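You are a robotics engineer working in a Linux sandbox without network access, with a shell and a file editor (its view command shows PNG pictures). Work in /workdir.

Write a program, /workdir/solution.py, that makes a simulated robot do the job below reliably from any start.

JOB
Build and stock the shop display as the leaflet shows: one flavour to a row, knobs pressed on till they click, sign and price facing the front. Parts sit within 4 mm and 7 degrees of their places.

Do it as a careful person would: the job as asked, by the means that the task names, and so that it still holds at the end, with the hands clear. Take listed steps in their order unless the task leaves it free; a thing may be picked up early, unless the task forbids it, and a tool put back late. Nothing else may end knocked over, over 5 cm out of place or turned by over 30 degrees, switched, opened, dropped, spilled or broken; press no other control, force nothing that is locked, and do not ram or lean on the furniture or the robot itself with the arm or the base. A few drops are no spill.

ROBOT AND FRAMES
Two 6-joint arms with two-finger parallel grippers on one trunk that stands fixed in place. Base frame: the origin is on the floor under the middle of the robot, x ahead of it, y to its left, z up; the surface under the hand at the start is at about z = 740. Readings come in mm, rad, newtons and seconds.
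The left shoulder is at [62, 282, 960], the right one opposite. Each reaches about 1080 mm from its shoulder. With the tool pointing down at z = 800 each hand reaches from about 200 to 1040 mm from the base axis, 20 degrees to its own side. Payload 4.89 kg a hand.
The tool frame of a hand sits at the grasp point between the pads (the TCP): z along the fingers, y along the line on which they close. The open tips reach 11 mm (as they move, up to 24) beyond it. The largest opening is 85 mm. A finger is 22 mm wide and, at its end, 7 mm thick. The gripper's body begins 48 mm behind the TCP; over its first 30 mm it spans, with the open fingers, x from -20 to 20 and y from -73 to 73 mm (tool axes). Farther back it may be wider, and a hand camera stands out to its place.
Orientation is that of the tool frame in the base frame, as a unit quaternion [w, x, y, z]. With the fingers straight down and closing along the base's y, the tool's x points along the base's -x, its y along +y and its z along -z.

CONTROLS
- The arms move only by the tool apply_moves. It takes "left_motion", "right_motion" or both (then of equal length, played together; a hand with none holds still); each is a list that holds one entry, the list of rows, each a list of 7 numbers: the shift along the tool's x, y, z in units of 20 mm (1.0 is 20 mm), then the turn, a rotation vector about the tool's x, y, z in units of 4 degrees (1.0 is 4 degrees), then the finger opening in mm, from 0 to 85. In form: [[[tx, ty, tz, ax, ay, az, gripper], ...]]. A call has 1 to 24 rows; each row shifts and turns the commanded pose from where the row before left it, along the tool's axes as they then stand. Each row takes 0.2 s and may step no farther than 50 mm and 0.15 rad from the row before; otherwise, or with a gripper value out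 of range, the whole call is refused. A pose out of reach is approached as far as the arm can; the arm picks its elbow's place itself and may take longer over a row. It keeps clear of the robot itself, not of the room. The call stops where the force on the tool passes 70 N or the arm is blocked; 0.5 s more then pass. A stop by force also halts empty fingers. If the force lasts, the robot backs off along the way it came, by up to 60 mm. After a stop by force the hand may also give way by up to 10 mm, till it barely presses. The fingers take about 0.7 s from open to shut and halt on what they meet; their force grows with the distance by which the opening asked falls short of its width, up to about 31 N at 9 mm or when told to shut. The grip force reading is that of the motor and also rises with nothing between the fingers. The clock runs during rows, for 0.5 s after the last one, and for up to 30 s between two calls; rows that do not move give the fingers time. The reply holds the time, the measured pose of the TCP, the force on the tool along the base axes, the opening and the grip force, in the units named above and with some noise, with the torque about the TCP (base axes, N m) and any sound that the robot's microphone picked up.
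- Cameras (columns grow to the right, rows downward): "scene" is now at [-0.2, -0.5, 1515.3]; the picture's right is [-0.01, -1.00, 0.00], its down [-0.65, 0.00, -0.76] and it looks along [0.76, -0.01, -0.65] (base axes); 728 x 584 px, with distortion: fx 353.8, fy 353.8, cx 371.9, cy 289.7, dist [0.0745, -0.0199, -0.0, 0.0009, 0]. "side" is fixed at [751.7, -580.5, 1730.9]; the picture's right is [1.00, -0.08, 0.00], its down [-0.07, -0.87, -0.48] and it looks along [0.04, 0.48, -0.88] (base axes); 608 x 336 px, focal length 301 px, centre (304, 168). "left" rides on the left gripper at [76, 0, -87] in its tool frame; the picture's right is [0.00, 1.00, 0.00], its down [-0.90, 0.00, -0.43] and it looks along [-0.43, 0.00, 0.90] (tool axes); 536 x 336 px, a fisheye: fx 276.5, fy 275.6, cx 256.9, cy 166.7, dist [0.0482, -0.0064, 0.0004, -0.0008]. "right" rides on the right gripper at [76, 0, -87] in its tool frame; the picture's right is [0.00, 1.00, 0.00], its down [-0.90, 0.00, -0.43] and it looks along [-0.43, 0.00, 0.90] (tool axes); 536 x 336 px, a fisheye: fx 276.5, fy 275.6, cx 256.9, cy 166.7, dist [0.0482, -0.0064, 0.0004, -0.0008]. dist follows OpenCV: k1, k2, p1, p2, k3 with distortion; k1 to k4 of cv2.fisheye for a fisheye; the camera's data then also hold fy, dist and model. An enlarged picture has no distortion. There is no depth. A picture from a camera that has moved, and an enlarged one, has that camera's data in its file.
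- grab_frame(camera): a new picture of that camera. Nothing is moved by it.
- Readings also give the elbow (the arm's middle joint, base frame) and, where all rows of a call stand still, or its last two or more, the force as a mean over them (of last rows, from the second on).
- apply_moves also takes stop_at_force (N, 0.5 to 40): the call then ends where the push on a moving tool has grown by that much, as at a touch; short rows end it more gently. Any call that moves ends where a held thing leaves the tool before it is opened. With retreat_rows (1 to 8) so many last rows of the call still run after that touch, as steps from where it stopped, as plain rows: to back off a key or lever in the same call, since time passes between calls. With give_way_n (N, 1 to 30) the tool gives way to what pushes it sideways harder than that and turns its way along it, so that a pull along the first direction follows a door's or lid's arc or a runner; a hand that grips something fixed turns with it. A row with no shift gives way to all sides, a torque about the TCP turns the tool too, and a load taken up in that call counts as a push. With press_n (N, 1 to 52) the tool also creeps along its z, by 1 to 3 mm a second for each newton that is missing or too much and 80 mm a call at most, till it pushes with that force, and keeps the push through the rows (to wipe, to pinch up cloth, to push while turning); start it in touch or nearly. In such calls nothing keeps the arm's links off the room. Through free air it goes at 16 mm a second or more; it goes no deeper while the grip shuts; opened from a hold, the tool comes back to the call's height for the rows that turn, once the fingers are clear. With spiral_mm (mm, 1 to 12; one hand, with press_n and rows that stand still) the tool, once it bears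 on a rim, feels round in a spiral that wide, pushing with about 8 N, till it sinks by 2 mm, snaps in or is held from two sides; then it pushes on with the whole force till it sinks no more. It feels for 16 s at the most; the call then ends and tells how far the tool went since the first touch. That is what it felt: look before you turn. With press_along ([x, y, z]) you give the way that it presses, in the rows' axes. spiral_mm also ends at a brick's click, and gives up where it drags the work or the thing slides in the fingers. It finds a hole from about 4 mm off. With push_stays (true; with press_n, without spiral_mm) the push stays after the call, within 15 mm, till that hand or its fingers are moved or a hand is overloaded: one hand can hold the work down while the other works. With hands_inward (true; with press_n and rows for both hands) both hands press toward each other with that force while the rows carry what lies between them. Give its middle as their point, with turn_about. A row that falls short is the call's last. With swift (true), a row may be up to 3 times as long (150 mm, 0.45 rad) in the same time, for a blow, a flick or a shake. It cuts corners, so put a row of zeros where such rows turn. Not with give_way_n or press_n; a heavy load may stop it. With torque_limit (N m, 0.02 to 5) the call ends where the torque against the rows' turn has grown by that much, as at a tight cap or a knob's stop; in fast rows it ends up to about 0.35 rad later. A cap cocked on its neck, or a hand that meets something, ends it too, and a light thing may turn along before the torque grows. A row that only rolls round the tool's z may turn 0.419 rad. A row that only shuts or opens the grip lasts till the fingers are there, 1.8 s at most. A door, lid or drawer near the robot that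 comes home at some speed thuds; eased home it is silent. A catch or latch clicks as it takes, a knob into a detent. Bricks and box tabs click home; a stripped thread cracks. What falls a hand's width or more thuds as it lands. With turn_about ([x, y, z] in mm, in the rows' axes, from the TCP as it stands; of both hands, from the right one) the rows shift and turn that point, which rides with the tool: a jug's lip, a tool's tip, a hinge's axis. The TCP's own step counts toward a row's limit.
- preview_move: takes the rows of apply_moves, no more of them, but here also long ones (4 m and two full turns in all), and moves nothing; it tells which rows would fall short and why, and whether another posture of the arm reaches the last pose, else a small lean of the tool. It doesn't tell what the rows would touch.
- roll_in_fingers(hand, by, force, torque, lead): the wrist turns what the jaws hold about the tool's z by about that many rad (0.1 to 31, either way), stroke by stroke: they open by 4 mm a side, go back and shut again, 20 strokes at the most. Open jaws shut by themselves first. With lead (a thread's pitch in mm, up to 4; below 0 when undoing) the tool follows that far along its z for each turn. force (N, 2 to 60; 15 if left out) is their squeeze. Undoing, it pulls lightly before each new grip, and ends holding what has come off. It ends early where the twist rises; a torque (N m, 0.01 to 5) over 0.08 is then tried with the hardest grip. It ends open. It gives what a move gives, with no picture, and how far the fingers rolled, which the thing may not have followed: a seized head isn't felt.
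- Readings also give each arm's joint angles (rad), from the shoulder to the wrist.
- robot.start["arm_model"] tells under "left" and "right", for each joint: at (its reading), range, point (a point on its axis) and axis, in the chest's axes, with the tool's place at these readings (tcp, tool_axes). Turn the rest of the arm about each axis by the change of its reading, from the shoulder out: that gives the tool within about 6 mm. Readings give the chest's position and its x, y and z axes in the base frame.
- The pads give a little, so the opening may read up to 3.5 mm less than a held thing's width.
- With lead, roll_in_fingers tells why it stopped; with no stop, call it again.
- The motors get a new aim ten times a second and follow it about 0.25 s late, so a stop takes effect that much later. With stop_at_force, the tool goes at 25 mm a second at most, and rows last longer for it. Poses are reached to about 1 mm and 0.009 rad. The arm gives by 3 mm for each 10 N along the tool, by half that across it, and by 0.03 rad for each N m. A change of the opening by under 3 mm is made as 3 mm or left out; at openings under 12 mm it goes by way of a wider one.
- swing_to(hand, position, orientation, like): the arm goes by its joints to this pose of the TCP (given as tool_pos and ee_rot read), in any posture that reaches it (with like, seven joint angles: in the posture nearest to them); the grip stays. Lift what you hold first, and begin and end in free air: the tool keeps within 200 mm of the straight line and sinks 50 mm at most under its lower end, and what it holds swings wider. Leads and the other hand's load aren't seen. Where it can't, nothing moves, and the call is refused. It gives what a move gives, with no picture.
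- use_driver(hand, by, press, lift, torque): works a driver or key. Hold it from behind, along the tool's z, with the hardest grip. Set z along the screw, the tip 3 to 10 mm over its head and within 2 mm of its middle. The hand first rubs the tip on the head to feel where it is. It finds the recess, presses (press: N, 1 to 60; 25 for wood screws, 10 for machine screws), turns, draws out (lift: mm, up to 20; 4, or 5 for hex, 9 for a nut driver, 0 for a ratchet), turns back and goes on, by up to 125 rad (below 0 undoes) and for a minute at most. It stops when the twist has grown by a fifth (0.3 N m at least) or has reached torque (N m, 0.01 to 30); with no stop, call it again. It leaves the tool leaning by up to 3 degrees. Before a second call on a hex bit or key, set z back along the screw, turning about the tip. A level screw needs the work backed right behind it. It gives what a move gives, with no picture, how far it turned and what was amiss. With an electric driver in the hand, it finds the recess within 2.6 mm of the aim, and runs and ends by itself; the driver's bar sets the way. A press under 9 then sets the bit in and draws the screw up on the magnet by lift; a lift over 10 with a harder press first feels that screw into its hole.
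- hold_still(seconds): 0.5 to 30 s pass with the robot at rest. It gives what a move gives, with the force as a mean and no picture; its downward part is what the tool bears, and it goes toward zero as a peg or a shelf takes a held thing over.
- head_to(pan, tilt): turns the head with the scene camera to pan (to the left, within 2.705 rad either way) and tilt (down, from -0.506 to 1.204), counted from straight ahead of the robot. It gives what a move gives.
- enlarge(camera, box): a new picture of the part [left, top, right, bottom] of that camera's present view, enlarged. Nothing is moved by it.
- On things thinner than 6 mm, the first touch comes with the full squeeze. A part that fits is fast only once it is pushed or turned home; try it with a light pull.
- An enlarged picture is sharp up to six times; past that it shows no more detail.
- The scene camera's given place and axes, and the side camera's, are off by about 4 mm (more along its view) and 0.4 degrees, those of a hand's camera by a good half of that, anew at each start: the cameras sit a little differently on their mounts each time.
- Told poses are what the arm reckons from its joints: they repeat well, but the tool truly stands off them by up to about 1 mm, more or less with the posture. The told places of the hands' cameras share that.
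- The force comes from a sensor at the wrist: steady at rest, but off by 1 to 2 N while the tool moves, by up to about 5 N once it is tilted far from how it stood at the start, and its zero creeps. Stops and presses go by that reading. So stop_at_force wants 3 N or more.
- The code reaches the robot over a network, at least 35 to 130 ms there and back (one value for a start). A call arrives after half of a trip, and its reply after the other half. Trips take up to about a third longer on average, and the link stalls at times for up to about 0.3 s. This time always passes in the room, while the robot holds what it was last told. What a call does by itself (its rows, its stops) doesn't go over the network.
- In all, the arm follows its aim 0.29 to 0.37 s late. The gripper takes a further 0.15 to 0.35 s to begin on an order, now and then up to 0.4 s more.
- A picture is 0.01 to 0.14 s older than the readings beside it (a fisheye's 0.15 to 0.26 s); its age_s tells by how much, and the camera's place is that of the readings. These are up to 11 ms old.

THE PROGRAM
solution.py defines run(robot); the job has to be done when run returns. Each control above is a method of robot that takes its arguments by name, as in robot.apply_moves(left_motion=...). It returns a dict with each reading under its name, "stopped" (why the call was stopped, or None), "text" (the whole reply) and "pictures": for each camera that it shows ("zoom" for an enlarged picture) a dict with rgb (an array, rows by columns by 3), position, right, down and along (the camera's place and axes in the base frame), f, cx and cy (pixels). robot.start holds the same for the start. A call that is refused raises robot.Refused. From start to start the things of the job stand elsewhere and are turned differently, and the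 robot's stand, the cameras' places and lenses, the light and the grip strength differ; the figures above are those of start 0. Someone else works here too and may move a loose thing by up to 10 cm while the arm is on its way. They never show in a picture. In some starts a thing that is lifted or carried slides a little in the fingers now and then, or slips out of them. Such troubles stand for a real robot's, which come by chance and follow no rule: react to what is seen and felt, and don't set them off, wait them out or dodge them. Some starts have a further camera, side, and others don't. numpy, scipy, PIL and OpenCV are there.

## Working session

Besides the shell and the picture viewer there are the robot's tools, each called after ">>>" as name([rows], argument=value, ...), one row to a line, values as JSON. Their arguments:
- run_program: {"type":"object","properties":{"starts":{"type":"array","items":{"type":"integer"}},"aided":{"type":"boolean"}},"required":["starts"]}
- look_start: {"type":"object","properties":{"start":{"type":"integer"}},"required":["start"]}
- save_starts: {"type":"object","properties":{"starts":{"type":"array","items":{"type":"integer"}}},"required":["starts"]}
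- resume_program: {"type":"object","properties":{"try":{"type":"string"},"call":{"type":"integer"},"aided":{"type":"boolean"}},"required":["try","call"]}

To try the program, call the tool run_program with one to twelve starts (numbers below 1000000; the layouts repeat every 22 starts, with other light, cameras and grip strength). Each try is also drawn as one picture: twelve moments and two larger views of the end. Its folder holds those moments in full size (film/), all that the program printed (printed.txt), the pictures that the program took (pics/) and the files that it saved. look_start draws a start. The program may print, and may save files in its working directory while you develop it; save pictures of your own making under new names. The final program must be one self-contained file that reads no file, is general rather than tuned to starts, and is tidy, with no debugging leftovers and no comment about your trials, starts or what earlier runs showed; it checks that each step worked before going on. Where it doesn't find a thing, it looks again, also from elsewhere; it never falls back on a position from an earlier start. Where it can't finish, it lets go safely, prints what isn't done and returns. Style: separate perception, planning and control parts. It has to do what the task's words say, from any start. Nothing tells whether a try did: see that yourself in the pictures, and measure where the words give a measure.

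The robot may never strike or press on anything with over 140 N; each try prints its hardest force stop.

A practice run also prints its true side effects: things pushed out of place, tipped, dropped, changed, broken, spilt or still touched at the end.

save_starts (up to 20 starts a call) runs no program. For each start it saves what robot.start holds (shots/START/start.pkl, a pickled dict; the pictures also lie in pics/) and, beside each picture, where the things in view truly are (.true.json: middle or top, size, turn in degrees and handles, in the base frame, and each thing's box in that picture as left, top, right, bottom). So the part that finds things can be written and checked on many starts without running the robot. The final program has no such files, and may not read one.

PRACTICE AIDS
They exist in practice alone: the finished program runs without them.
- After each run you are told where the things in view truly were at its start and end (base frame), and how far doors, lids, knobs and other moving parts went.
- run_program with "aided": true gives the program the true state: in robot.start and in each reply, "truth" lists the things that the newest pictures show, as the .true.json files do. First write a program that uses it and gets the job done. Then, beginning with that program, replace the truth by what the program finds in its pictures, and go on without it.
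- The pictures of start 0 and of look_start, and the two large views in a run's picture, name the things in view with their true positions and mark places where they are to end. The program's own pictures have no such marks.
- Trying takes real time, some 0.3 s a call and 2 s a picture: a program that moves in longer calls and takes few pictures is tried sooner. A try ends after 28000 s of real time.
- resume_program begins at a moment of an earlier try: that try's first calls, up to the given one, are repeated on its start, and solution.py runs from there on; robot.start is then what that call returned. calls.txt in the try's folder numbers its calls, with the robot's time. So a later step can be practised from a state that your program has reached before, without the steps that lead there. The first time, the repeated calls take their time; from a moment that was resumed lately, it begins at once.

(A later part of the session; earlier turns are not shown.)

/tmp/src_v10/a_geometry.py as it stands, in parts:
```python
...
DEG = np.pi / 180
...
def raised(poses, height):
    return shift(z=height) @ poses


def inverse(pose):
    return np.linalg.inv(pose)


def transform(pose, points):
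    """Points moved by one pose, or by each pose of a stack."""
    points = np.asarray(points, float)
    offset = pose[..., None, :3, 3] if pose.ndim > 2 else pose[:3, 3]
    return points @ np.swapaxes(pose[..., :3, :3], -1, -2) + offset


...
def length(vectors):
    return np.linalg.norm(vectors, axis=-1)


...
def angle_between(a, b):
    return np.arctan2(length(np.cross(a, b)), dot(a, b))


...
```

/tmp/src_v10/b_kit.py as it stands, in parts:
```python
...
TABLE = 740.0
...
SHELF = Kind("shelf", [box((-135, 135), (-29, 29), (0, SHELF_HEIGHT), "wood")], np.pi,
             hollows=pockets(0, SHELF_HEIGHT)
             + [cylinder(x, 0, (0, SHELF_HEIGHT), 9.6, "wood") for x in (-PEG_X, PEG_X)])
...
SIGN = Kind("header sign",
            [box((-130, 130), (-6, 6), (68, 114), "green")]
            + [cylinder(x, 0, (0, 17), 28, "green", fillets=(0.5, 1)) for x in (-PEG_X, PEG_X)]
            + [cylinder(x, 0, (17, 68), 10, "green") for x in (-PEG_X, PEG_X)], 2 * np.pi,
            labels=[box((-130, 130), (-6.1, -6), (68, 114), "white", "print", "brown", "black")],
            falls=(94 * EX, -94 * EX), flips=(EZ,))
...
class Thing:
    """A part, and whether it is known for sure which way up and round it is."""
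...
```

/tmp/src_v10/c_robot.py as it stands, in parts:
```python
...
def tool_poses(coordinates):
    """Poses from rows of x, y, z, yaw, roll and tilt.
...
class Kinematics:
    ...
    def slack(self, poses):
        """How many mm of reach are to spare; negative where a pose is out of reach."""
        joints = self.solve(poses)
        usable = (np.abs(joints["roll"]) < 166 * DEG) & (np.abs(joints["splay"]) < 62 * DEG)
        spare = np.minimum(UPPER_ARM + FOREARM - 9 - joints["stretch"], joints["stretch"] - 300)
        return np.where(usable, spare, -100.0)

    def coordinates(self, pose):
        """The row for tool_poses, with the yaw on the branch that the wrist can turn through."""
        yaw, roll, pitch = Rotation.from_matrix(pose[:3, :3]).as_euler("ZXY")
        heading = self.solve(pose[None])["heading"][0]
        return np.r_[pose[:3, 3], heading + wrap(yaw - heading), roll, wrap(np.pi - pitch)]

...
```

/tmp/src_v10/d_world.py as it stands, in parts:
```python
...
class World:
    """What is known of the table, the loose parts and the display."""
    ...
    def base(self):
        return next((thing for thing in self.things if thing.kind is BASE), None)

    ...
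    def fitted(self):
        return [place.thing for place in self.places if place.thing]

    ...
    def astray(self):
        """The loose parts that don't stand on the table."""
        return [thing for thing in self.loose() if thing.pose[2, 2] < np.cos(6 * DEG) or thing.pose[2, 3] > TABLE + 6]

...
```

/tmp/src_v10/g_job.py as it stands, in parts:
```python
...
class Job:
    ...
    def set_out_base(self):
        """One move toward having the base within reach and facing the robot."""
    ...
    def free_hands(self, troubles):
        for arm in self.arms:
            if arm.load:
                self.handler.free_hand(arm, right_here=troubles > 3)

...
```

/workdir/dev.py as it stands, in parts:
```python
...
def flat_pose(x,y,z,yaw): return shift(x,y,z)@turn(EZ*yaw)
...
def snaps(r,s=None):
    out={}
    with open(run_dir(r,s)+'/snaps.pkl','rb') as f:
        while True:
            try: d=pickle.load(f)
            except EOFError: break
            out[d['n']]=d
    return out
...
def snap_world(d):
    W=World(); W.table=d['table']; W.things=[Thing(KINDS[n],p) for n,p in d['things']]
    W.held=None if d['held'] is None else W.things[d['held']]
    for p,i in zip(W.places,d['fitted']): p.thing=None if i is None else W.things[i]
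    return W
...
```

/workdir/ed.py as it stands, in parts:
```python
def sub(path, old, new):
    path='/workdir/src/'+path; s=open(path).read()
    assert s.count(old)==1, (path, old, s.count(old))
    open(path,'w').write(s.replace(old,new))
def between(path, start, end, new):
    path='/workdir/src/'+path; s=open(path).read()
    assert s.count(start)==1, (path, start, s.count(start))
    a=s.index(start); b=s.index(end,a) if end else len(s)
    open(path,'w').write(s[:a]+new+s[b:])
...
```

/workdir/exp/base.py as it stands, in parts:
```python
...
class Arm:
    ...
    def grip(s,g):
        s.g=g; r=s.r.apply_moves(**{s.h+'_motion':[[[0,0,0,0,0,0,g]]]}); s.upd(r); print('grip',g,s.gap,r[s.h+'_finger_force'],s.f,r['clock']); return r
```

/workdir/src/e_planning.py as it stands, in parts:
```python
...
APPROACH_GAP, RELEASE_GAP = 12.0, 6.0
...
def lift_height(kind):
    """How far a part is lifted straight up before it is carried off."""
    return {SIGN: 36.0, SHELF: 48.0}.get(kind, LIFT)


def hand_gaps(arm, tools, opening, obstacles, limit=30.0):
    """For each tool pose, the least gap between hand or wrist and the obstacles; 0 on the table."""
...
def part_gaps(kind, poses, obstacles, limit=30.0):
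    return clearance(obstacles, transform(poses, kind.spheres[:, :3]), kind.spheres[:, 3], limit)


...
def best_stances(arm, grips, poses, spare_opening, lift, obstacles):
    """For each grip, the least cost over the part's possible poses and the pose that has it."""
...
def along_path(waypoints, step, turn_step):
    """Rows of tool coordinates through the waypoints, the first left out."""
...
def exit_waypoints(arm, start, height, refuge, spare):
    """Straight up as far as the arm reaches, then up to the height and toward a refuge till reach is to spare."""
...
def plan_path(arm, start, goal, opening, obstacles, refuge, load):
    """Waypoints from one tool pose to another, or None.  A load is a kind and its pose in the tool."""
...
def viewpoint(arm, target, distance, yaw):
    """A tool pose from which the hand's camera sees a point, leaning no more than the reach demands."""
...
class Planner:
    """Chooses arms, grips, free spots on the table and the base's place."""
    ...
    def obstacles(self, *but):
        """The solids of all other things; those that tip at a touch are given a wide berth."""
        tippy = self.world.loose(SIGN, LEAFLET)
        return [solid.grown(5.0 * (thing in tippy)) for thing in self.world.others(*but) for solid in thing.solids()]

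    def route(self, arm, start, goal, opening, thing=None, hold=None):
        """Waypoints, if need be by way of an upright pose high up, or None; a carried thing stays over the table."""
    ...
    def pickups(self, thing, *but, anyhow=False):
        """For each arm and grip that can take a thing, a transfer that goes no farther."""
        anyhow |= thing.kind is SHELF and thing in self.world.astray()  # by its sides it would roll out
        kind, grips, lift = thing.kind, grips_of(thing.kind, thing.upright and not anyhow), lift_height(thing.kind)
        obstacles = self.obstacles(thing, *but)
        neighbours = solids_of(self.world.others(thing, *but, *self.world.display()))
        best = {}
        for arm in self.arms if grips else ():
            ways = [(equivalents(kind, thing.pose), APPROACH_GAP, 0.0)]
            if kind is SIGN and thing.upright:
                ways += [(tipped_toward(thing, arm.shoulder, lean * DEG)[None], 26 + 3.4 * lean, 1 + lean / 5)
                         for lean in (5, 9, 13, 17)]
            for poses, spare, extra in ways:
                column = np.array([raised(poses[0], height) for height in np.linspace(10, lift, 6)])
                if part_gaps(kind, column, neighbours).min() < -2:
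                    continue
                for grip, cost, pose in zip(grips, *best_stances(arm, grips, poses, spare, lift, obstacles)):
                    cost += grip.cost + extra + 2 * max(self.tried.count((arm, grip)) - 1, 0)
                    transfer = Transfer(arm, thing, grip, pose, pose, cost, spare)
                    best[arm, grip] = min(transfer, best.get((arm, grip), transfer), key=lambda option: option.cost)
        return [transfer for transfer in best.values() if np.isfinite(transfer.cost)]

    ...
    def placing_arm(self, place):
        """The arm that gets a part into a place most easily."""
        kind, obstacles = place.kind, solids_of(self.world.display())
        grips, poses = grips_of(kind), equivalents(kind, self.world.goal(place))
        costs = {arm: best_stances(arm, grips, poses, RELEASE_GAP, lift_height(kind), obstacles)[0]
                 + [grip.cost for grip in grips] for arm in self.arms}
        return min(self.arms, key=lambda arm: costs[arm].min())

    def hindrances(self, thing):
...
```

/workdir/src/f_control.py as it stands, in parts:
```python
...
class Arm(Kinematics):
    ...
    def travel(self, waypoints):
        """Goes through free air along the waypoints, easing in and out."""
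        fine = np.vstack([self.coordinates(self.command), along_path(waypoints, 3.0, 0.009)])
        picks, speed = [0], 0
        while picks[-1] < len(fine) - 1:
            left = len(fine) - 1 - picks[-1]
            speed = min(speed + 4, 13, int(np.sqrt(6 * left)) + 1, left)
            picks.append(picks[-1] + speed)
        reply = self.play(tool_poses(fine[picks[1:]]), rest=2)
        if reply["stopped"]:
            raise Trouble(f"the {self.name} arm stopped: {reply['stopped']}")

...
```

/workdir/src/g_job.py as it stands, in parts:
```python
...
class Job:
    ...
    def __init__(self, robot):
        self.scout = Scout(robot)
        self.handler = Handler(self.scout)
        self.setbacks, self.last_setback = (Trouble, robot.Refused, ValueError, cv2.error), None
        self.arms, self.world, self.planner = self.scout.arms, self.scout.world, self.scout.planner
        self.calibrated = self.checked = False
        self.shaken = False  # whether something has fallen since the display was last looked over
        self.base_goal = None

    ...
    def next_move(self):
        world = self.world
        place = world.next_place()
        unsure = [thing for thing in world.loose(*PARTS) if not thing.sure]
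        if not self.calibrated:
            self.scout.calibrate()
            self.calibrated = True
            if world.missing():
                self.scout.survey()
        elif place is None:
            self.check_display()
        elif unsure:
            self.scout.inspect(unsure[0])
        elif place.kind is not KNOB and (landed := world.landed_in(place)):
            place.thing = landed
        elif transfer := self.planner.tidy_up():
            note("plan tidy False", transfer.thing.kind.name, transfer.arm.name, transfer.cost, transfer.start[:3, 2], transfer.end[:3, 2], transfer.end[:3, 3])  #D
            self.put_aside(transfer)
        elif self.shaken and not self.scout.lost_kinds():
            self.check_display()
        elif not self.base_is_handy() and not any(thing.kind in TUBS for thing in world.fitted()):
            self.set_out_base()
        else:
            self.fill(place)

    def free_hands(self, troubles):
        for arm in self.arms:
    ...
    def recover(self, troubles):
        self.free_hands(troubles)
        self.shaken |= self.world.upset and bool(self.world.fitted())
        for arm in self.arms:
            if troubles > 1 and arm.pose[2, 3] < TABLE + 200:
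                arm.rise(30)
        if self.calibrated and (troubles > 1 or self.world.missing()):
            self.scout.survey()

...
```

View /workdir/pics/m.png

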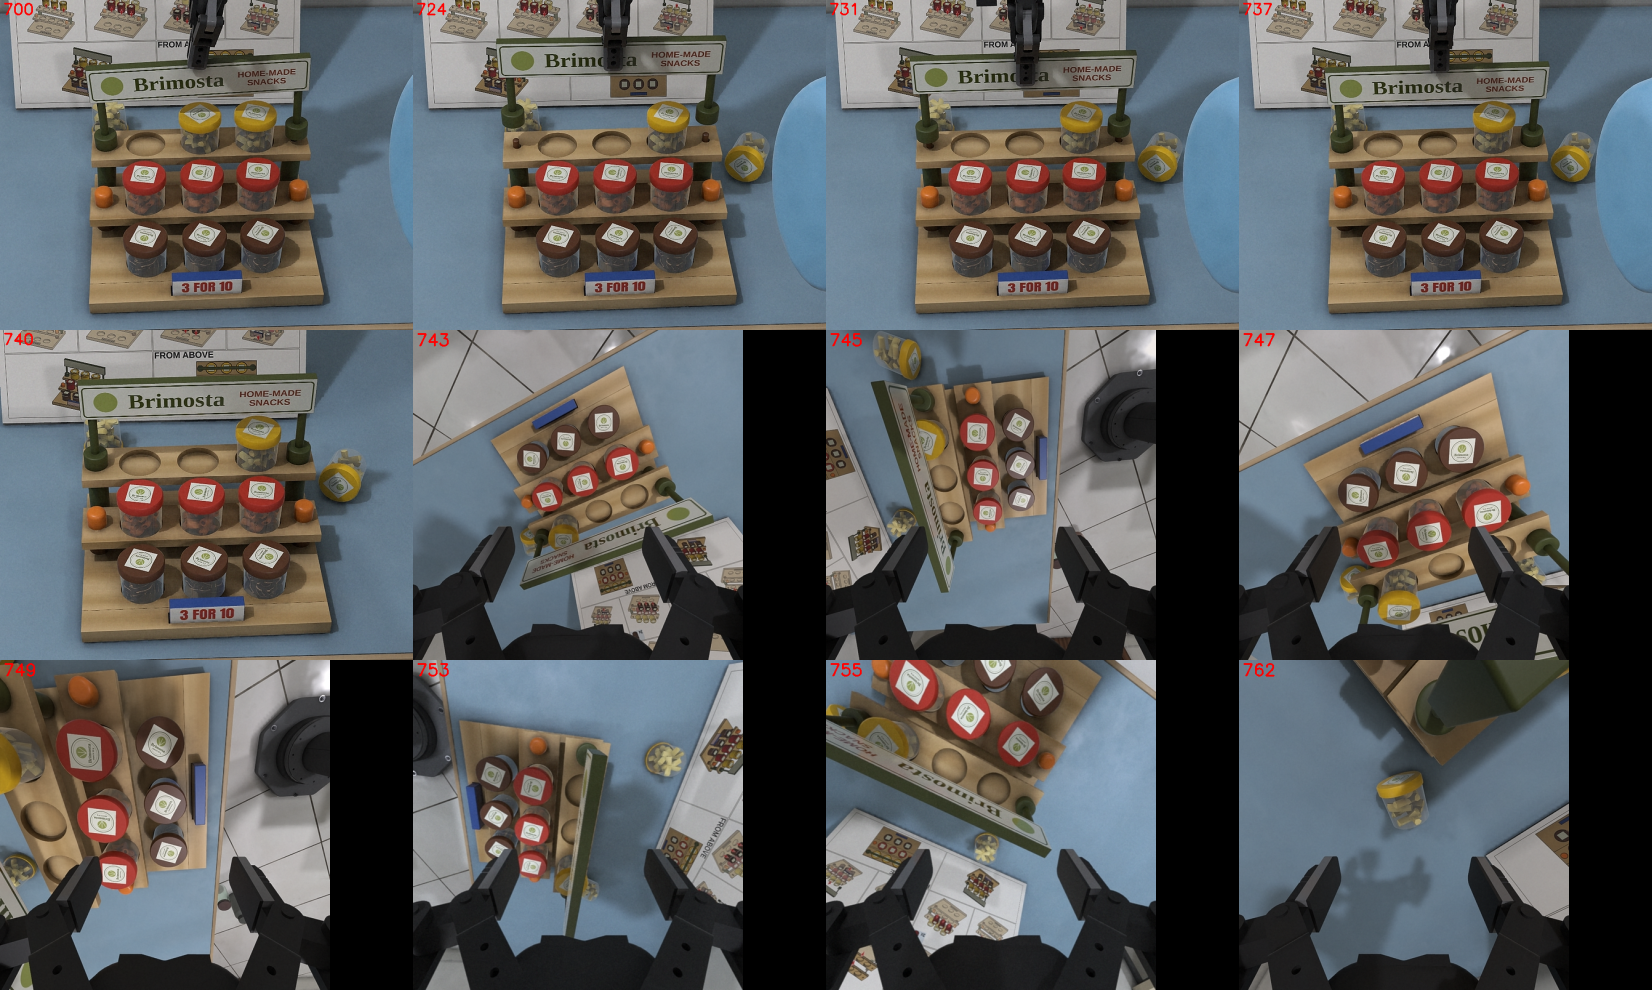

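```bash
cd /workdir && python3 -m exp.zm 035_start298 3 480 688 689 694 699 700 704; sed -n 640,660p runs/035_start298/calls.txt | tr '\n' ';'; for n in 689 694 699 723; do cat runs/035_start298/pics/${n}_zoom.json; echo; done | tr -d ' \n' | sed 's/}/}\n/g'
```

```text
640 1261.2 s enlarge;641 1261.3 s enlarge;642 1265.9 s apply_moves;643 1267.3 s apply_moves;644 1273.4 s apply_moves;645 1273.5 s enlarge;646 1275.5 s apply_moves;647 1277.4 s apply_moves;648 1279.0 s apply_moves;649 1280.6 s apply_moves;650 1282.5 s apply_moves;651 1282.6 s enlarge;652 1283.0 s enlarge;653 1285.1 s apply_moves;654 1285.2 s enlarge;655 1285.4 s enlarge;656 1286.7 s apply_moves;657 1289.2 s apply_moves;658 1289.3 s enlarge;659 1289.5 s enlarge;660 1290.8 s apply_moves;{"position":[942.5,-448.3,955.4],"right":[-0.9997,0.0238,0.0033],"down":[0.0217,0.8345,0.5507],"along":[0.0104,0.5506,-0.8348],"f":302.8,"cx":269.5,"cy":268.1,"age_s":0.188}
{"position":[944.2,-448.7,923.3],"right":[-0.9997,0.0237,0.0036],"down":[0.0217,0.8328,0.5531],"along":[0.0101,0.553,-0.8331],"f":302.8,"cx":269.5,"cy":268.1,"age_s":0.184}
{"position":[823.3,-120.5,1049.7],"right":[-0.9999,-0.0116,0.0003],"down":[-0.0095,0.8339,0.5518],"along":[-0.0067,0.5517,-0.834],"f":243.3,"cx":269.5,"cy":268.1,"age_s":0.177}
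{"position":[822.5,-110.6,1058.9],"right":[-1.0,-0.0051,0.0002],"down":[-0.0045,0.9007,0.4345],"along":[-0.0024,0.4345,-0.9007],"f":243.3,"cx":269.5,"cy":268.1,"age_s":0.183}
```

View /workdir/pics/m.png

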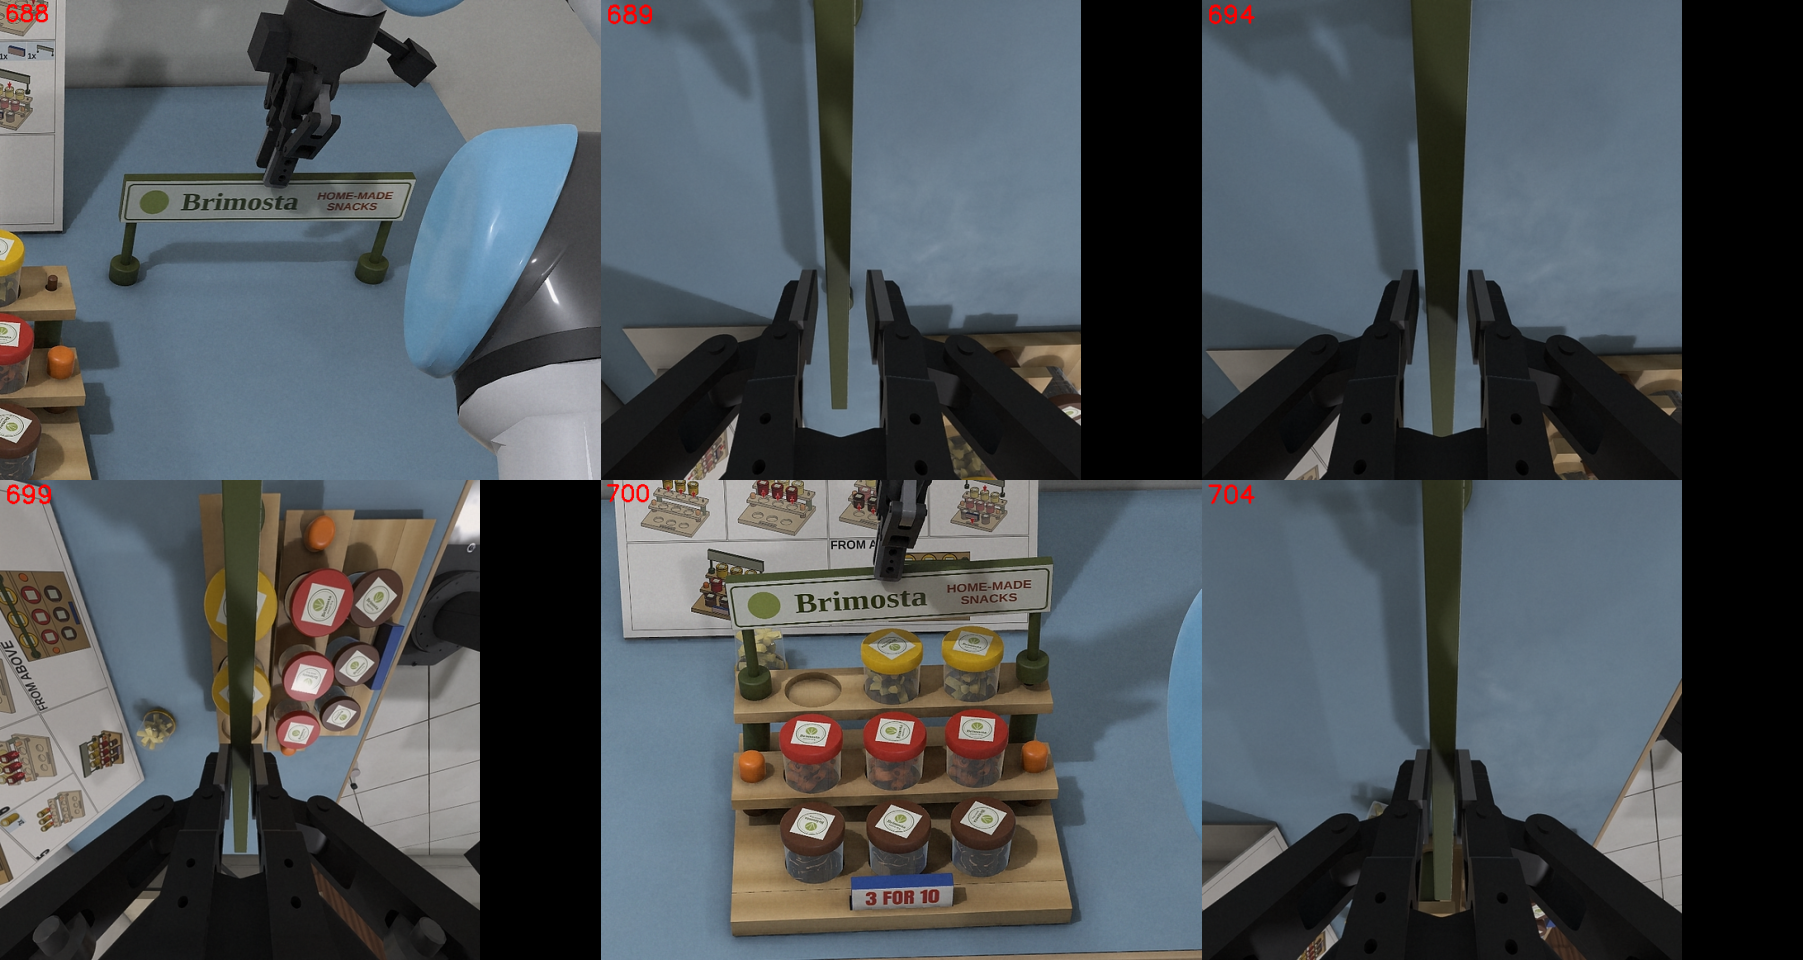

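```bash
cd /workdir && grep -n "def snap_world" -B2 -A22 dev.py; grep -n "def snaps" -A10 dev.py; sed -n 30,42p src/z_debug.py; grep -n "header sign" runs/036_start298/log.txt | tail -12 | cut -c1-170; cat exp/shelfplan.py | head -30
```

```text
79-    v.blockers=[s for n,P,g in d['arms'] for s in _K[n].outline(P,min(g,85))]
80-    return v
81:def snap_world(d):
82-    W=World(); W.table=d['table']; W.things=[Thing(KINDS[n],p) for n,p in d['things']]
83-    W.held=None if d['held'] is None else W.things[d['held']]
84-    for p,i in zip(W.places,d['fitted']): p.thing=None if i is None else W.things[i]
85-    return W
86-def snaps_upto(r,s,last):
87-    out={}
88-    with open(run_dir(r,s)+'/snaps.pkl','rb') as f:
89-        while True:
90-            try: d=pickle.load(f)
91-            except EOFError: break
92-            if d['n']>last: break
93-            out[d['n']]=d
94-    return out
95-def crop(S,n,kind,m=None,k=3,half=None):
96-    v=snap_view(S[n]); W=snap_world(S[m or n]); t=min((t for t in W.things if t.kind is kind),key=lambda t:length(t.middle()-v.eye))
97-    e=draw_edges(v,[t],W.things,1.5,k); p=(v.project(t.middle())*k).astype(int); r=int(k*(half or .75*kind.size.max())*v.focal/length(t.middle()-v.eye))
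98-    return np.clip(e[max(p[1]-r,0):p[1]+r,max(p[0]-r,0):p[0]+r]*1.5,0,255).astype(np.uint8)
5:def snapshot(v): pass
6-def delta(*a): return 0
7-from lib0 import load,truth,views,show
8-NAMES={'display base':BASE,'short post':SHORT_POST,'display shelf':SHELF,'tall post':TALL_POST,'header sign':SIGN,'price block':PRICE,'spiral cracker tub':BROWN_TUB,'macaroni tub':RED_TUB,'cheese stick tub':YELLOW_TUB}
9-def mkview(v,start):
10-    p=v['pic']; R=Rotation.from_matrix(np.c_[p['right'],p['down'],p['along']]).as_matrix()
11-    w=View(v['cam'],p['rgb'],make_pose(p['position'],R),p['f'],(p['cx'],p['cy']))
12-    w.blockers=[s for n,(P,g) in v['tools'].items() for s in Kinematics(n,start).outline(P,g)]
13-    return w
14-def true_things(s):
15-    return [Thing(NAMES[t['name']],flat_pose(*t['centre'][:2],TABLE,t['yaw']*DEG)) for t in truth(s) if t['name'] in NAMES]
--
65:def snaps(r,s=None):
66-    out={}
67-    with open(run_dir(r,s)+'/snaps.pkl','rb') as f:
68-        while True:
69-            try: d=pickle.load(f)
70-            except EOFError: break
71-            out[d['n']]=d
72-    return out
73-_K={}
74-def snap_view(d):
75-    if not _K:
--
86:def snaps_upto(r,s,last):
87-    out={}
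88-    with open(run_dir(r,s)+'/snaps.pkl','rb') as f:
89-        while True:
90-            try: d=pickle.load(f)
91-            except EOFError: break
92-            if d['n']>last: break
93-            out[d['n']]=d
94-    return out
95-def crop(S,n,kind,m=None,k=3,half=None):
96-    v=snap_view(S[n]); W=snap_world(S[m or n]); t=min((t for t in W.things if t.kind is kind),key=lambda t:length(t.middle()-v.eye))
    extra = {k: v for k, v in reply.items() if not k.startswith(("left", "right", "chest", "head", "stopped")) and k not in ("text", "clock", "pictures", "stopped", "truth")}
    with open("moves.txt", "a") as f:
        f.write("#%d %.1f %s %s %s gap %.1f F %s T %s %s %s %s\n" % (_D["n"], reply["clock"], arm.name[0], _fmt(arm.pose[:3, 3]), _fmt(arm.pose[:3, 3] - arm.command[:3, 3]), arm.gap, _fmt(arm.force), reply[arm.name + "_wrist_torque"], options or "", (reply["stopped"] or "")[:75], extra or ""))
    if extra or (reply["stopped"] and "stop_at_force" not in options): note("REPLY", reply["stopped"], extra)
def start_notes(job): _D["job"] = job
def snapshot(view):
    _D["n"] += 1; w = _D["job"].world
    note("pic", _D["n"], view.camera)
    with open("snaps.pkl", "ab") as f:
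        _pickle.dump(dict(n=_D["n"], camera=view.camera, jpg=cv2.imencode(".jpg", view.rgb[..., ::-1], [1, 95])[1], pose=view.pose, f=view.focal, c=view.centre, tone=view.tone,
                          arms=[(a.name, a.pose, a.gap) for a in _D["job"].arms], table=w.table, held=w.things.index(w.held) if w.held in w.things else None,
                          fitted=[w.things.index(p.thing) if p.thing else None for p in w.places], things=[(t.kind.name, t.pose) for t in w.things]), f)
class Faulty:
589:946 plan header sign True header sign right 2.08 [90.9 -0.0 8.0]
592:951   along header sign [92.8 0.4] 0.98 126 0.82 94
597:955   along header sign [81.2 -0.4] 0.98 83 0.93 81
599:958 gripped header sign 12.10 [-0.4 -0.3 0.3]
605:965   fit header sign 0.95 414 [-0.1 0.5 0.1 -0.0 0.1 -0.2]
612:974   fit header sign 0.96 412 [0.3 0.4 0.1 -0.0 0.1 -0.3]
614:984 insert header sign -0.13 [-0.8 0.6 0.0]
618:987   fit header sign 0.92 486 [0.2 -0.1 -0.1 0.1 -0.0 -0.1]
619:987 seated header sign 0.39 0.33 [0.3 -0.2 -0.1]
626:1006   fit header sign 0.87 657 [0.0 0.0 -0.1 -0.1 0.0 0.0]
627:1006 side header sign [4.0 4.1] [0.3 0.3]
628:1006 seated header sign 0.44 0.32 [0.4 -0.2 -0.1]
from exp.idreplay import *
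R=pickle.load(open('/tmp/id_d.pkl','rb')); st=load(0)
class A(Kinematics):
    load=None
arms=[A(n,st) for n in('left','right')]
for i,(e,r) in enumerate(zip(E,R)):
    if r and r[1]=='shelf':
        W,V,H,p,kinds,hints=setup(e); x=Thing(SHELF,r[2]); W.things.append(x); P=Planner(W,arms); t0=time.time()
        t=P.tidy_up() if W.astray() else P.next_transfer(W.next_place())[0]
        print(i,e['run'],e['start'],text(r),'astray',len(W.astray()),'->',t and (t.thing.kind.name,t.arm.name,round(t.cost,1),transform(t.grip.tool,EZ*15).round(),t.end[:3,3].round()),'%.0fs'%(time.time()-t0),flush=True)
```

```bash
cd /workdir && cat > exp/signpath.py <<'EOF'
from dev import *
import sys,glob,re
st=load(0)
class A(Kinematics):
    load=None
arms=[A(n,st) for n in('left','right')]
def cases():
    for r,s in [(36,298)]+[(34,s) for s in range(282,294)]:
        S=snaps(r,s)
        ks=[n for n,d in S.items() if d['held'] is not None and d['things'][d['held']][0]=='header sign' and d['camera']!='scene' and sum(i is not None for i in d['fitted'])==18]
        k=ks[0]; before=max(n for n in S if n<k and S[n]['held'] is None)
        yield r,s,S[before],S[k]
if __name__=='__main__':
  for r,s,b,d in cases():
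    W=snap_world(d); P=Planner(W,arms); arm=next(a for a in arms if a.name==d['camera'])
    tool=next(p for n,p,g in d['arms'] if n==arm.name); hold=inverse(tool)@W.held.pose
    sign0=next(p for n,p in b['things'] if n=='header sign'); start=raised(next(p for n,p,g in b['arms'] if n==arm.name),34)
    path=P.route(arm,start,tool,12,W.held,hold)
    tools=tool_poses(np.vstack([path[0],along_path(path,6,0.03)])); obs=P.obstacles(W.held)
    g=[part_gaps(SIGN,raised(tools@hold,-sag),obs,60).min() for sag in (0,12,22)]
    print(r,s,arm.name,'gaps',np.round(g),' | '.join(' '.join('%d'%v for v in w[:3]) for w in path),flush=True)
EOF
python3 -m exp.signpath
```

```text
36 298 right gaps [ 9  6 -3] 945 -361 882 | 945 -361 935 | 738 -417 1000 | 743 -366 1000 | 822 -30 1000 | 822 -30 975
34 282 right gaps [10  5 -4] 803 -647 880 | 803 -647 997 | 744 -465 997 | 741 -381 997 | 827 -108 997 | 827 -108 972
34 283 right gaps [ 9  5 -4] 834 -278 880 | 834 -278 998 | 740 -401 998 | 740 -374 998 | 830 -82 998 | 830 -82 973
34 284 right gaps [9 9 9] 925 -157 882 | 925 -157 972 | 906 -183 1024 | 844 -83 1024 | 844 -83 1024 | 844 -83 974
34 285 right gaps [10  4 -4] 950 -298 882 | 950 -298 924 | 746 -412 998 | 746 -365 998 | 828 -32 998 | 828 -32 973
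34 286 right gaps [ 9  4 -4] 947 -374 882 | 947 -374 935 | 745 -416 999 | 744 -375 999 | 842 -67 999 | 842 -67 974
34 287 right gaps [ 9  6 -3] 956 -442 880 | 956 -442 901 | 740 -420 998 | 746 -382 998 | 848 -108 998 | 848 -108 973
34 288 right gaps [10  4 -4] 956 -458 882 | 956 -458 914 | 745 -422 998 | 740 -381 998 | 808 -135 998 | 808 -135 973
34 289 right gaps [10  4 -4] 970 -490 881 | 970 -490 986 | 790 -437 997 | 744 -374 997 | 822 -110 997 | 822 -110 972
34 290 right gaps [ 9  5 -4] 841 -555 882 | 841 -555 1000 | 732 -420 1000 | 745 -382 1000 | 861 -60 1000 | 861 -60 975
34 291 right gaps [ 9  4 -4] 1012 -459 882 | 1012 -459 924 | 808 -430 999 | 737 -397 999 | 821 -114 999 | 821 -114 974
34 292 right gaps [10  5 -4] 835 -559 883 | 835 -559 1001 | 781 -420 1001 | 781 -420 1001 | 859 -25 1001 | 859 -25 976
34 293 right gaps [10  4 -4] 947 -484 881 | 947 -484 924 | 747 -424 998 | 743 -381 998 | 841 -61 998 | 841 -61 973
```

```bash
cd /workdir && python3 - <<'EOF'
from ed import *
between(P,'def plan_path(','def viewpoint(','''def plan_path(arm, start, goal, opening, obstacles, refuge, load):
    """Waypoints from one tool pose to another, or None.  A load is a kind and its pose in the tool."""
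    ample = 48.0 if load and load[0] is SIGN else 24.0  # the sign can slide far in the fingers and still be held

    def gaps(waypoints):
        """The least gap along the waypoints, and how far gaps fall short of widening away from the first."""
        rows = np.vstack([waypoints[0], along_path(waypoints, 12, 0.07)])
        tools = tool_poses(rows)
        if arm.slack(tools[1:]).min() < -2:
            return -1.0, ample
        found = hand_gaps(arm, tools, opening, obstacles) + 0.0
        if load:
            poses = tools @ load[1]
            over_table = transform(poses, load[0].corners)[..., 2].min(1) - TABLE
            found = np.where(found < 24, found, ample)
            found = np.min([found, part_gaps(load[0], poses, obstacles, ample), over_table], 0)
        return found.min(), np.max(np.minimum(0.6 * length((rows - rows[0])[:, :2]), ample) - found, initial=0)

    start, goal = arm.coordinates(start), arm.coordinates(goal)
    at_ends = np.array([gaps([end, end])[0] for end in (start, goal)])
    if length((goal - start)[:3]) < 40 and gaps([start, goal])[0] > min(*at_ends, 12) - 1:
        return [start, goal]
    best, best_merit = None, -np.inf
    for rise, spare in itertools.product((0, 25, 50, 80, 115, 155, 200), (4, 70, 170)):
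        height, toll = max(start[2], goal[2]) + rise, 0.01 * rise + 0.005 * spare
        if ample - toll <= best_merit:
            continue
        out, back = ([end] + exit_waypoints(arm, end, height, refuge, spare) for end in (start, goal))
        crossing = min(gaps([out[-1], back[-1]])[0], ample)
        if crossing < 4 or crossing - toll <= best_merit:
            continue
        on_exits, shortfalls = np.transpose([gaps(out), gaps(back)])
        squeeze = np.maximum(np.minimum(at_ends - 1, 5) - on_exits, 0).sum()
        merit = min(crossing, ample - shortfalls.max()) - 5 * squeeze - toll
        if np.all(on_exits > np.minimum(at_ends - 1, 1.5)) and merit > best_merit:
            best, best_merit = out + back[::-1], merit
    return best


''')
EOF
cat ed.py; sed -n '/^def plan_path/,/^def viewpoint/p' src/e_planning.py | tail -8; python3 -m exp.signpath
```

```text
def sub(path, old, new):
    path='/workdir/src/'+path; s=open(path).read()
    assert s.count(old)==1, (path, old, s.count(old))
    open(path,'w').write(s.replace(old,new))
def between(path, start, end, new):
    path='/workdir/src/'+path; s=open(path).read()
    assert s.count(start)==1, (path, start, s.count(start))
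    a=s.index(start); b=s.index(end,a) if end else len(s)
    open(path,'w').write(s[:a]+new+s[b:])
A,B,C,D,W,P,F,G='a_geometry.py b_kit.py c_robot.py d_perception.py d_world.py e_planning.py f_control.py g_job.py'.split()
        squeeze = np.maximum(np.minimum(at_ends - 1, 5) - on_exits, 0).sum()
        merit = min(crossing, ample - shortfalls.max()) - 5 * squeeze - toll
        if np.all(on_exits > np.minimum(at_ends - 1, 1.5)) and merit > best_merit:
            best, best_merit = out + back[::-1], merit
    return best


def viewpoint(arm, target, distance, yaw):
36 298 right gaps [9 9 8] 945 -361 882 | 945 -361 945 | 899 -373 1055 | 822 -30 1055 | 822 -30 1055 | 822 -30 975
34 282 right gaps [10 10  8] 803 -647 880 | 803 -647 1052 | 803 -647 1052 | 827 -108 1052 | 827 -108 1052 | 827 -108 972
34 283 right gaps [9 9 9] 834 -278 880 | 834 -278 1053 | 834 -278 1053 | 827 -89 1053 | 830 -82 1053 | 830 -82 973
34 284 right gaps [9 9 9] 925 -157 882 | 925 -157 960 | 897 -195 1054 | 844 -83 1054 | 844 -83 1054 | 844 -83 974
34 285 right gaps [10 10  8] 950 -298 882 | 950 -298 928 | 902 -324 1053 | 826 -40 1053 | 828 -32 1053 | 828 -32 973
34 286 right gaps [9 9 9] 947 -374 882 | 947 -374 929 | 901 -384 1054 | 839 -75 1054 | 842 -67 1054 | 842 -67 974
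34 287 right gaps [9 9 9] 956 -442 880 | 956 -442 896 | 894 -436 1053 | 845 -115 1053 | 848 -108 1046 | 848 -108 973
34 288 right gaps [10 10  9] 956 -458 882 | 956 -458 913 | 901 -449 1053 | 808 -135 1053 | 808 -135 1053 | 808 -135 973
34 289 right gaps [10 10  9] 970 -490 881 | 970 -490 990 | 940 -481 1052 | 822 -110 1052 | 822 -110 1052 | 822 -110 972
34 290 right gaps [9 9 9] 841 -555 882 | 841 -555 992 | 816 -524 1055 | 858 -67 1055 | 861 -60 1048 | 861 -60 975
34 291 right gaps [9 9 8] 1012 -459 882 | 1012 -459 913 | 965 -452 1054 | 821 -114 1054 | 821 -114 1054 | 821 -114 974
34 292 right gaps [10 10  9] 835 -559 883 | 835 -559 1008 | 816 -508 1056 | 851 -63 1056 | 859 -25 1019 | 859 -25 976
34 293 right gaps [10 10  9] 947 -484 881 | 947 -484 913 | 895 -468 1053 | 839 -69 1053 | 841 -61 1053 | 841 -61 973
```

```bash
cd /workdir && python3 - <<'EOF'
from ed import *
sub(P,'ample = 48.0 if load','ample = 40.0 if load')
sub(P,'''        found = hand_gaps(arm, tools, opening, obstacles) + 0.0
''','''        found = hand_gaps(arm, tools, opening, obstacles, ample)
''')
sub(P,'''            found = np.where(found < 24, found, ample)
''','')
sub(P,'"""The least gap along the waypoints, and how far gaps fall short of widening away from the first."""',
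 '"""The least gap along the waypoints, and by how much the gaps fail to widen away from the first."""')
sub(P,'crossing = min(gaps([out[-1], back[-1]])[0], ample)','crossing = gaps([out[-1], back[-1]])[0]')
sub(F,'''        """Goes through free air along the waypoints, easing in and out."""
        fine = np.vstack([self.coordinates(self.command), along_path(waypoints, 3.0, 0.009)])
        picks, speed = [0], 0
        while picks[-1] < len(fine) - 1:
            left = len(fine) - 1 - picks[-1]
            speed = min(speed + 4, 13, int(np.sqrt(6 * left)) + 1, left)
            picks.append(picks[-1] + speed)
''','''        """Goes through free air along the waypoints, easing in and out, and at sharp bends too."""
        fine = np.vstack([self.coordinates(self.command), along_path(waypoints, 3.0, 0.009)])
        ways = np.diff(fine[:, :3], axis=0)
        bends = np.flatnonzero(angle_between(ways[:-1], ways[1:]) > 50 * DEG) + 1
        picks, speed = [0], 0
        for end in [*bends, len(fine) - 1]:
            while left := end - picks[-1]:
                speed = min(speed + 4, 13, int(np.sqrt(6 * left)) + 1, left)
                picks.append(picks[-1] + speed)
''')
EOF
cat exp/jobsim.py; python3 -m exp.signpath | cut -c1-130
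```

```text
# jobsim.py a b : the job's planning on made-up layouts a..b-1 (below 22: the real ones), no robot
import sys,glob,time,pickle,os
for f in sorted(glob.glob('/workdir/src/[a-g]*.py')): exec(compile(open(f).read(),f,'exec'))
def note(*a): pass
def flat_pose(x,y,z,yaw): return shift(x,y,z)@turn(EZ*yaw)
EDGE=[]
from lib0 import load
K={k.name:k for k in KIT}; ST=load(0)
R={'shelf':((646,869),(-436,-291)),'header sign':((924,1046),(-355,-281)),'tub':((625,1075),(47,533)),'price block':((622,810),(-9,351)),
   'post':((615,1117),(-544,60)),'knob':((624,800),(-240,60))}
def layout(n):
    tab,L=pickle.load(open('/workdir/worlds/world%d.pkl'%(n%22),'rb')); things=[Thing(K[k],p) for k,p in L]
    if n<22: return tab,things
    rng=np.random.default_rng(n); y0=tab.mean(0)[1]; dx=tab.min(0)[0]-602
    out=[t for t in things if t.kind in (BASE,LEAFLET)]
    for t in sorted((t for t in things if t.kind not in (BASE,LEAFLET)),key=lambda t:-t.kind.size.max()):
        r=R.get(t.kind.name) or R[t.kind.name.split()[-1]]; obs=solids_of(out)
        for i in range(3000):
            yaw=-np.pi/2+rng.uniform(-.2,.2) if t.kind in(SHELF,SIGN) else rng.uniform(-3.14,3.14)
            p=flat_pose(rng.uniform(*r[0])+dx*rng.uniform(),y0+rng.uniform(*r[1]),TABLE,yaw)
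            g=min(part_gaps(t.kind,raised(p,h)[None],obs,60.)[0] for h in (0,70,-70,140))
            if length(p[:2,3]-(62,282*np.sign(p[1,3])))<1050 and g>(30 if t.kind in TUBS else 20)-i/300 and inside_by(tab,transform(p,t.kind.corners)).min()>3: break
        t.pose=p; out.append(t)
    return tab,out
class Rb:
    start=ST
    class Refused(Exception): pass
def sim(n,world=None):
    job=Job(Rb); W=job.world; out=[]; t0=time.time(); job.calibrated=True
    if world: W.table,W.things,W.steps,W.places=world.table,world.things,world.steps,world.places
    else: W.table,W.things=layout(n)
    for a in job.arms:
        a.pose=a.command=parking_pose(a)
        def travel(w,a=a):
            a.pose=a.command=tool_poses(w[-1])
            if a.load:
                m=inside_by(W.table,transform(tool_poses(np.array(w))@a.hold,[a.load.kind.middle]))[:,0]
                if m.min()<min(m[0],m[-1],60)-3: out.append('<edge %.0f>'%m.min())
            if a.load: a.load.pose=a.pose@a.hold
        a.travel=travel
    S,H=job.scout,job.handler
    def carry(t):
        job.planner.tried.append((t.arm,t.grip))
        a=t.arm; lift=lift_height(t.thing.kind); a.opening=a.gap=min(t.grip.width+t.spare_opening,85)
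        S.go(a,raised(t.start@t.grip.tool,lift)); a.gap=t.grip.width; a.opening=0; job.planner.tried.clear()
        if t.thing.kind is BASE: W.move_display(t.end); a.pose=a.command=raised(t.end@t.grip.tool,lift); return
        before=t.thing.pose; a.take(t.thing,inverse(t.grip.tool)); W.held=t.thing
        try: S.go(a,raised(t.end@t.grip.tool,lift))
        except Trouble: t.thing.pose=before; raise
        finally: a.load=W.held=None
        t.thing.pose=t.end; a.gap=a.opening=t.grip.width+6
    def aside(t): carry(t); job.planner.moved_aside.append(t.thing); out.append('~'+t.thing.kind.name.replace(' ','')[:7])
    def fit(t,p): carry(t); p.thing=t.thing; p.clicked=True; out.append('.' if t.cost<11 else '(%s %.0f)'%(p.name,t.cost))
    job.put_aside=aside; H.fit=fit; H.slide_base=lambda t:(carry(t),out.append('B'))
    def chk(): job.checked=True
    job.check_display=chk; S.inspect=lambda t:setattr(t,'sure',True); job.recover=lambda n:out.append('!'+str(job.last_setback))
    job.PATIENCE=int(os.environ.get('PAT',12)); job.work()
    print(n,'ok' if job.checked else 'FAIL','%.0fs'%(time.time()-t0),' '.join(out).replace('. ','.')[:400],flush=True)
    if not job.checked: pickle.dump(dict(table=W.table,things=[(t.kind.name,t.pose) for t in W.things],held=None,fitted=[W.things.index(p.thing) if p.thing else None for p in W.places]),open('/tmp/fail%d.pkl'%n,'wb'))
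    return job
if __name__=='__main__':
    for n in (range(int(sys.argv[1]),int(sys.argv[2])) if sys.argv[1]!='l' else map(int,sys.argv[2:])): sim(n)
36 298 right gaps [9 9 8] 945 -361 882 | 945 -361 934 | 907 -371 1025 | 822 -30 1025 | 822 -30 1025 | 822 -30 975
34 282 right gaps [10 10  8] 803 -647 880 | 803 -647 1022 | 803 -647 1022 | 827 -108 1022 | 827 -108 1022 | 827 -108 972
34 283 right gaps [9 9 9] 834 -278 880 | 834 -278 1023 | 834 -278 1023 | 830 -82 1023 | 830 -82 1023 | 830 -82 973
34 284 right gaps [9 9 9] 925 -157 882 | 925 -157 972 | 906 -183 1024 | 844 -83 1024 | 844 -83 1024 | 844 -83 974
34 285 right gaps [10 10  8] 950 -298 882 | 950 -298 920 | 916 -317 1023 | 828 -32 1023 | 828 -32 1023 | 828 -32 973
34 286 right gaps [9 9 9] 947 -374 882 | 947 -374 933 | 909 -382 1024 | 842 -67 1024 | 842 -67 1024 | 842 -67 974
34 287 right gaps [9 9 9] 956 -442 880 | 956 -442 893 | 910 -438 1023 | 848 -108 1023 | 848 -108 1023 | 848 -108 973
34 288 right gaps [10 10  9] 956 -458 882 | 956 -458 921 | 917 -452 1023 | 808 -135 1023 | 808 -135 1023 | 808 -135 973
34 289 right gaps [10 10  9] 970 -490 881 | 970 -490 983 | 955 -485 1022 | 822 -110 1022 | 822 -110 1022 | 822 -110 972
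34 290 right gaps [9 9 9] 841 -555 882 | 841 -555 999 | 826 -536 1025 | 861 -60 1025 | 861 -60 1025 | 861 -60 975
34 291 right gaps [9 9 8] 1012 -459 882 | 1012 -459 920 | 972 -453 1024 | 821 -114 1024 | 821 -114 1024 | 821 -114 974
34 292 right gaps [10 10  9] 835 -559 883 | 835 -559 1000 | 827 -537 1026 | 856 -40 1026 | 859 -25 1021 | 859 -25 976
34 293 right gaps [10 10  9] 947 -484 881 | 947 -484 920 | 910 -472 1023 | 841 -61 1023 | 841 -61 1023 | 841 -61 973
```

```bash
cd /workdir && python3 - <<'EOF'
from ed import *
sub(G,'''        self.free_hands(troubles)
        self.shaken |= self.world.upset and bool(self.world.fitted())
''','''        self.shaken |= bool(self.world.fitted()) and (self.world.upset or any(arm.load for arm in self.arms))
        self.free_hands(troubles)
''')
sub(G,"# whether something has fallen since the display was last looked over","# whether a part has fallen or slid since the display was last looked over")
sub(G,'''            self.set_out_base()
        else:
''','''            self.set_out_base()
        elif world.places[-1].thing and not self.planner.placing_arm(place):
            world.places[-1].thing = None  # the sign bars the way, and has to come off again
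        else:
''')
sub(P,'''        """The arm that gets a part into a place most easily."""''','''        """The arm that gets a part into a place most easily, or None if the display leaves no room."""''')
sub(P,'''        costs = {arm: best_stances(arm, grips, poses, RELEASE_GAP, lift_height(kind), obstacles)[0]
                 + [grip.cost for grip in grips] for arm in self.arms}
        return min(self.arms, key=lambda arm: costs[arm].min())
''','''        costs = {arm: min(best_stances(arm, grips, poses, RELEASE_GAP, lift_height(kind), obstacles)[0]
                          + [grip.cost for grip in grips]) for arm in self.arms}
        return min((arm for arm in self.arms if np.isfinite(costs[arm])), key=costs.get, default=None)
''')
sub(P,'''        anyhow |= thing.kind is SHELF and thing in self.world.astray()  # by its sides it would roll out
''','''        astray = thing in self.world.astray()
        anyhow |= thing.kind is SHELF and astray  # by its sides it would roll out
''')
sub(P,"            if kind is SIGN and thing.upright:\n                ways +=","            if kind is SIGN and not astray:\n                ways +=")
EOF
cat > exp/redo.py <<'EOF'
# finished display with one part back on the table: can the planner put it right?
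from exp.jobsim import *
for n in map(int,sys.argv[1:]):
    job=sim(n); W0=job.world
    for k in range(8,18):
        W=World(); W.table=W0.table; W.things=[Thing(t.kind,t.pose.copy()) for t in W0.things]
        for p,q in zip(W.places,W0.places): p.thing=W.things[W0.things.index(q.thing)]
        p=W.places[k]; p.thing.pose=flat_pose(780,W.base.pose[1,3]+300,TABLE,-1.5); p.thing=None
        print('  ',p.name,end=': '); sim(n,W)
EOF
export OMP_NUM_THREADS=1; (python3 -m exp.redo 12 3 > /tmp/redo.txt 2>&1 &) ; python3 -m exp.jobsim 0 22; cat /tmp/redo.txt
```

```text
0 ok 12s ~pricebl ~knob ~knob B ...................
1 ok 11s ~redtub ~knob B ...................
2 ok 13s ~browntu ~pricebl ~knob B ...................
3 ok 16s ~redtub ~pricebl ~knob ~knob B ...................
4 ok 16s ~redtub ~knob B ...~headers ................
5 ok 15s ~yellowt ~yellowt ~pricebl ~knob B ...................
6 ok 14s ~pricebl ~knob ~knob B ...~headers ................
7 ok 10s ~browntu ~pricebl B ...................
8 ok 14s ~pricebl ~shortpo ~knob ~knob B ...................
9 ok 15s ~pricebl ~knob B ...~headers ................
10 ok 13s ~pricebl B ...~headers ................
11 ok 11s ~pricebl ~knob B ...................
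12 ok 11s ~pricebl ~knob B ...................
13 ok 11s ~knob ~knob B ...................
14 ok 15s ~pricebl ~knob ~knob B .~headers ..................
15 ok 16s ~browntu ~pricebl ~knob B ..~headers .................
16 ok 16s ~yellowt ~shortpo ~knob B ...~headers ................
17 ok 14s ~redtub ~pricebl ~knob ~knob B ...................
18 ok 18s ~yellowt ~tallpos ~knob ~knob B ...~headers ................
19 ok 15s ~browntu ~knob B ...~headers ................
20 ok 15s ~pricebl ~knob B ...~headers ................
21 ok 11s ~pricebl ~knob ~knob B ...................
12 ok 11s ~pricebl ~knob B ...................
   right yellow tub: 12 ok 3s ~headers ..
   middle yellow tub: 12 ok 3s ~headers ..
   left yellow tub: 12 ok 3s ~headers ..
   right red tub: 12 ok 1s .
   middle red tub: 12 ok 1s .
   left red tub: 12 ok 1s .
   right brown tub: 12 ok 1s .
   middle brown tub: 12 ok 1s .
   left brown tub: 12 ok 1s .
   price block: 12 ok 0s .
3 ok 16s ~redtub ~pricebl ~knob ~knob B ...................
   right yellow tub: 3 ok 3s ~headers ..
   middle yellow tub: 3 ok 3s ~headers ..
   left yellow tub: 3 ok 4s ~headers ..
   right red tub: 3 ok 1s .
   middle red tub: 3 ok 1s .
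   left red tub: 3 ok 1s .
   right brown tub: 3 ok 1s .
   middle brown tub: 3 ok 1s .
   left brown tub: 3 ok 1s .
   price block: 3 ok 0s .
```

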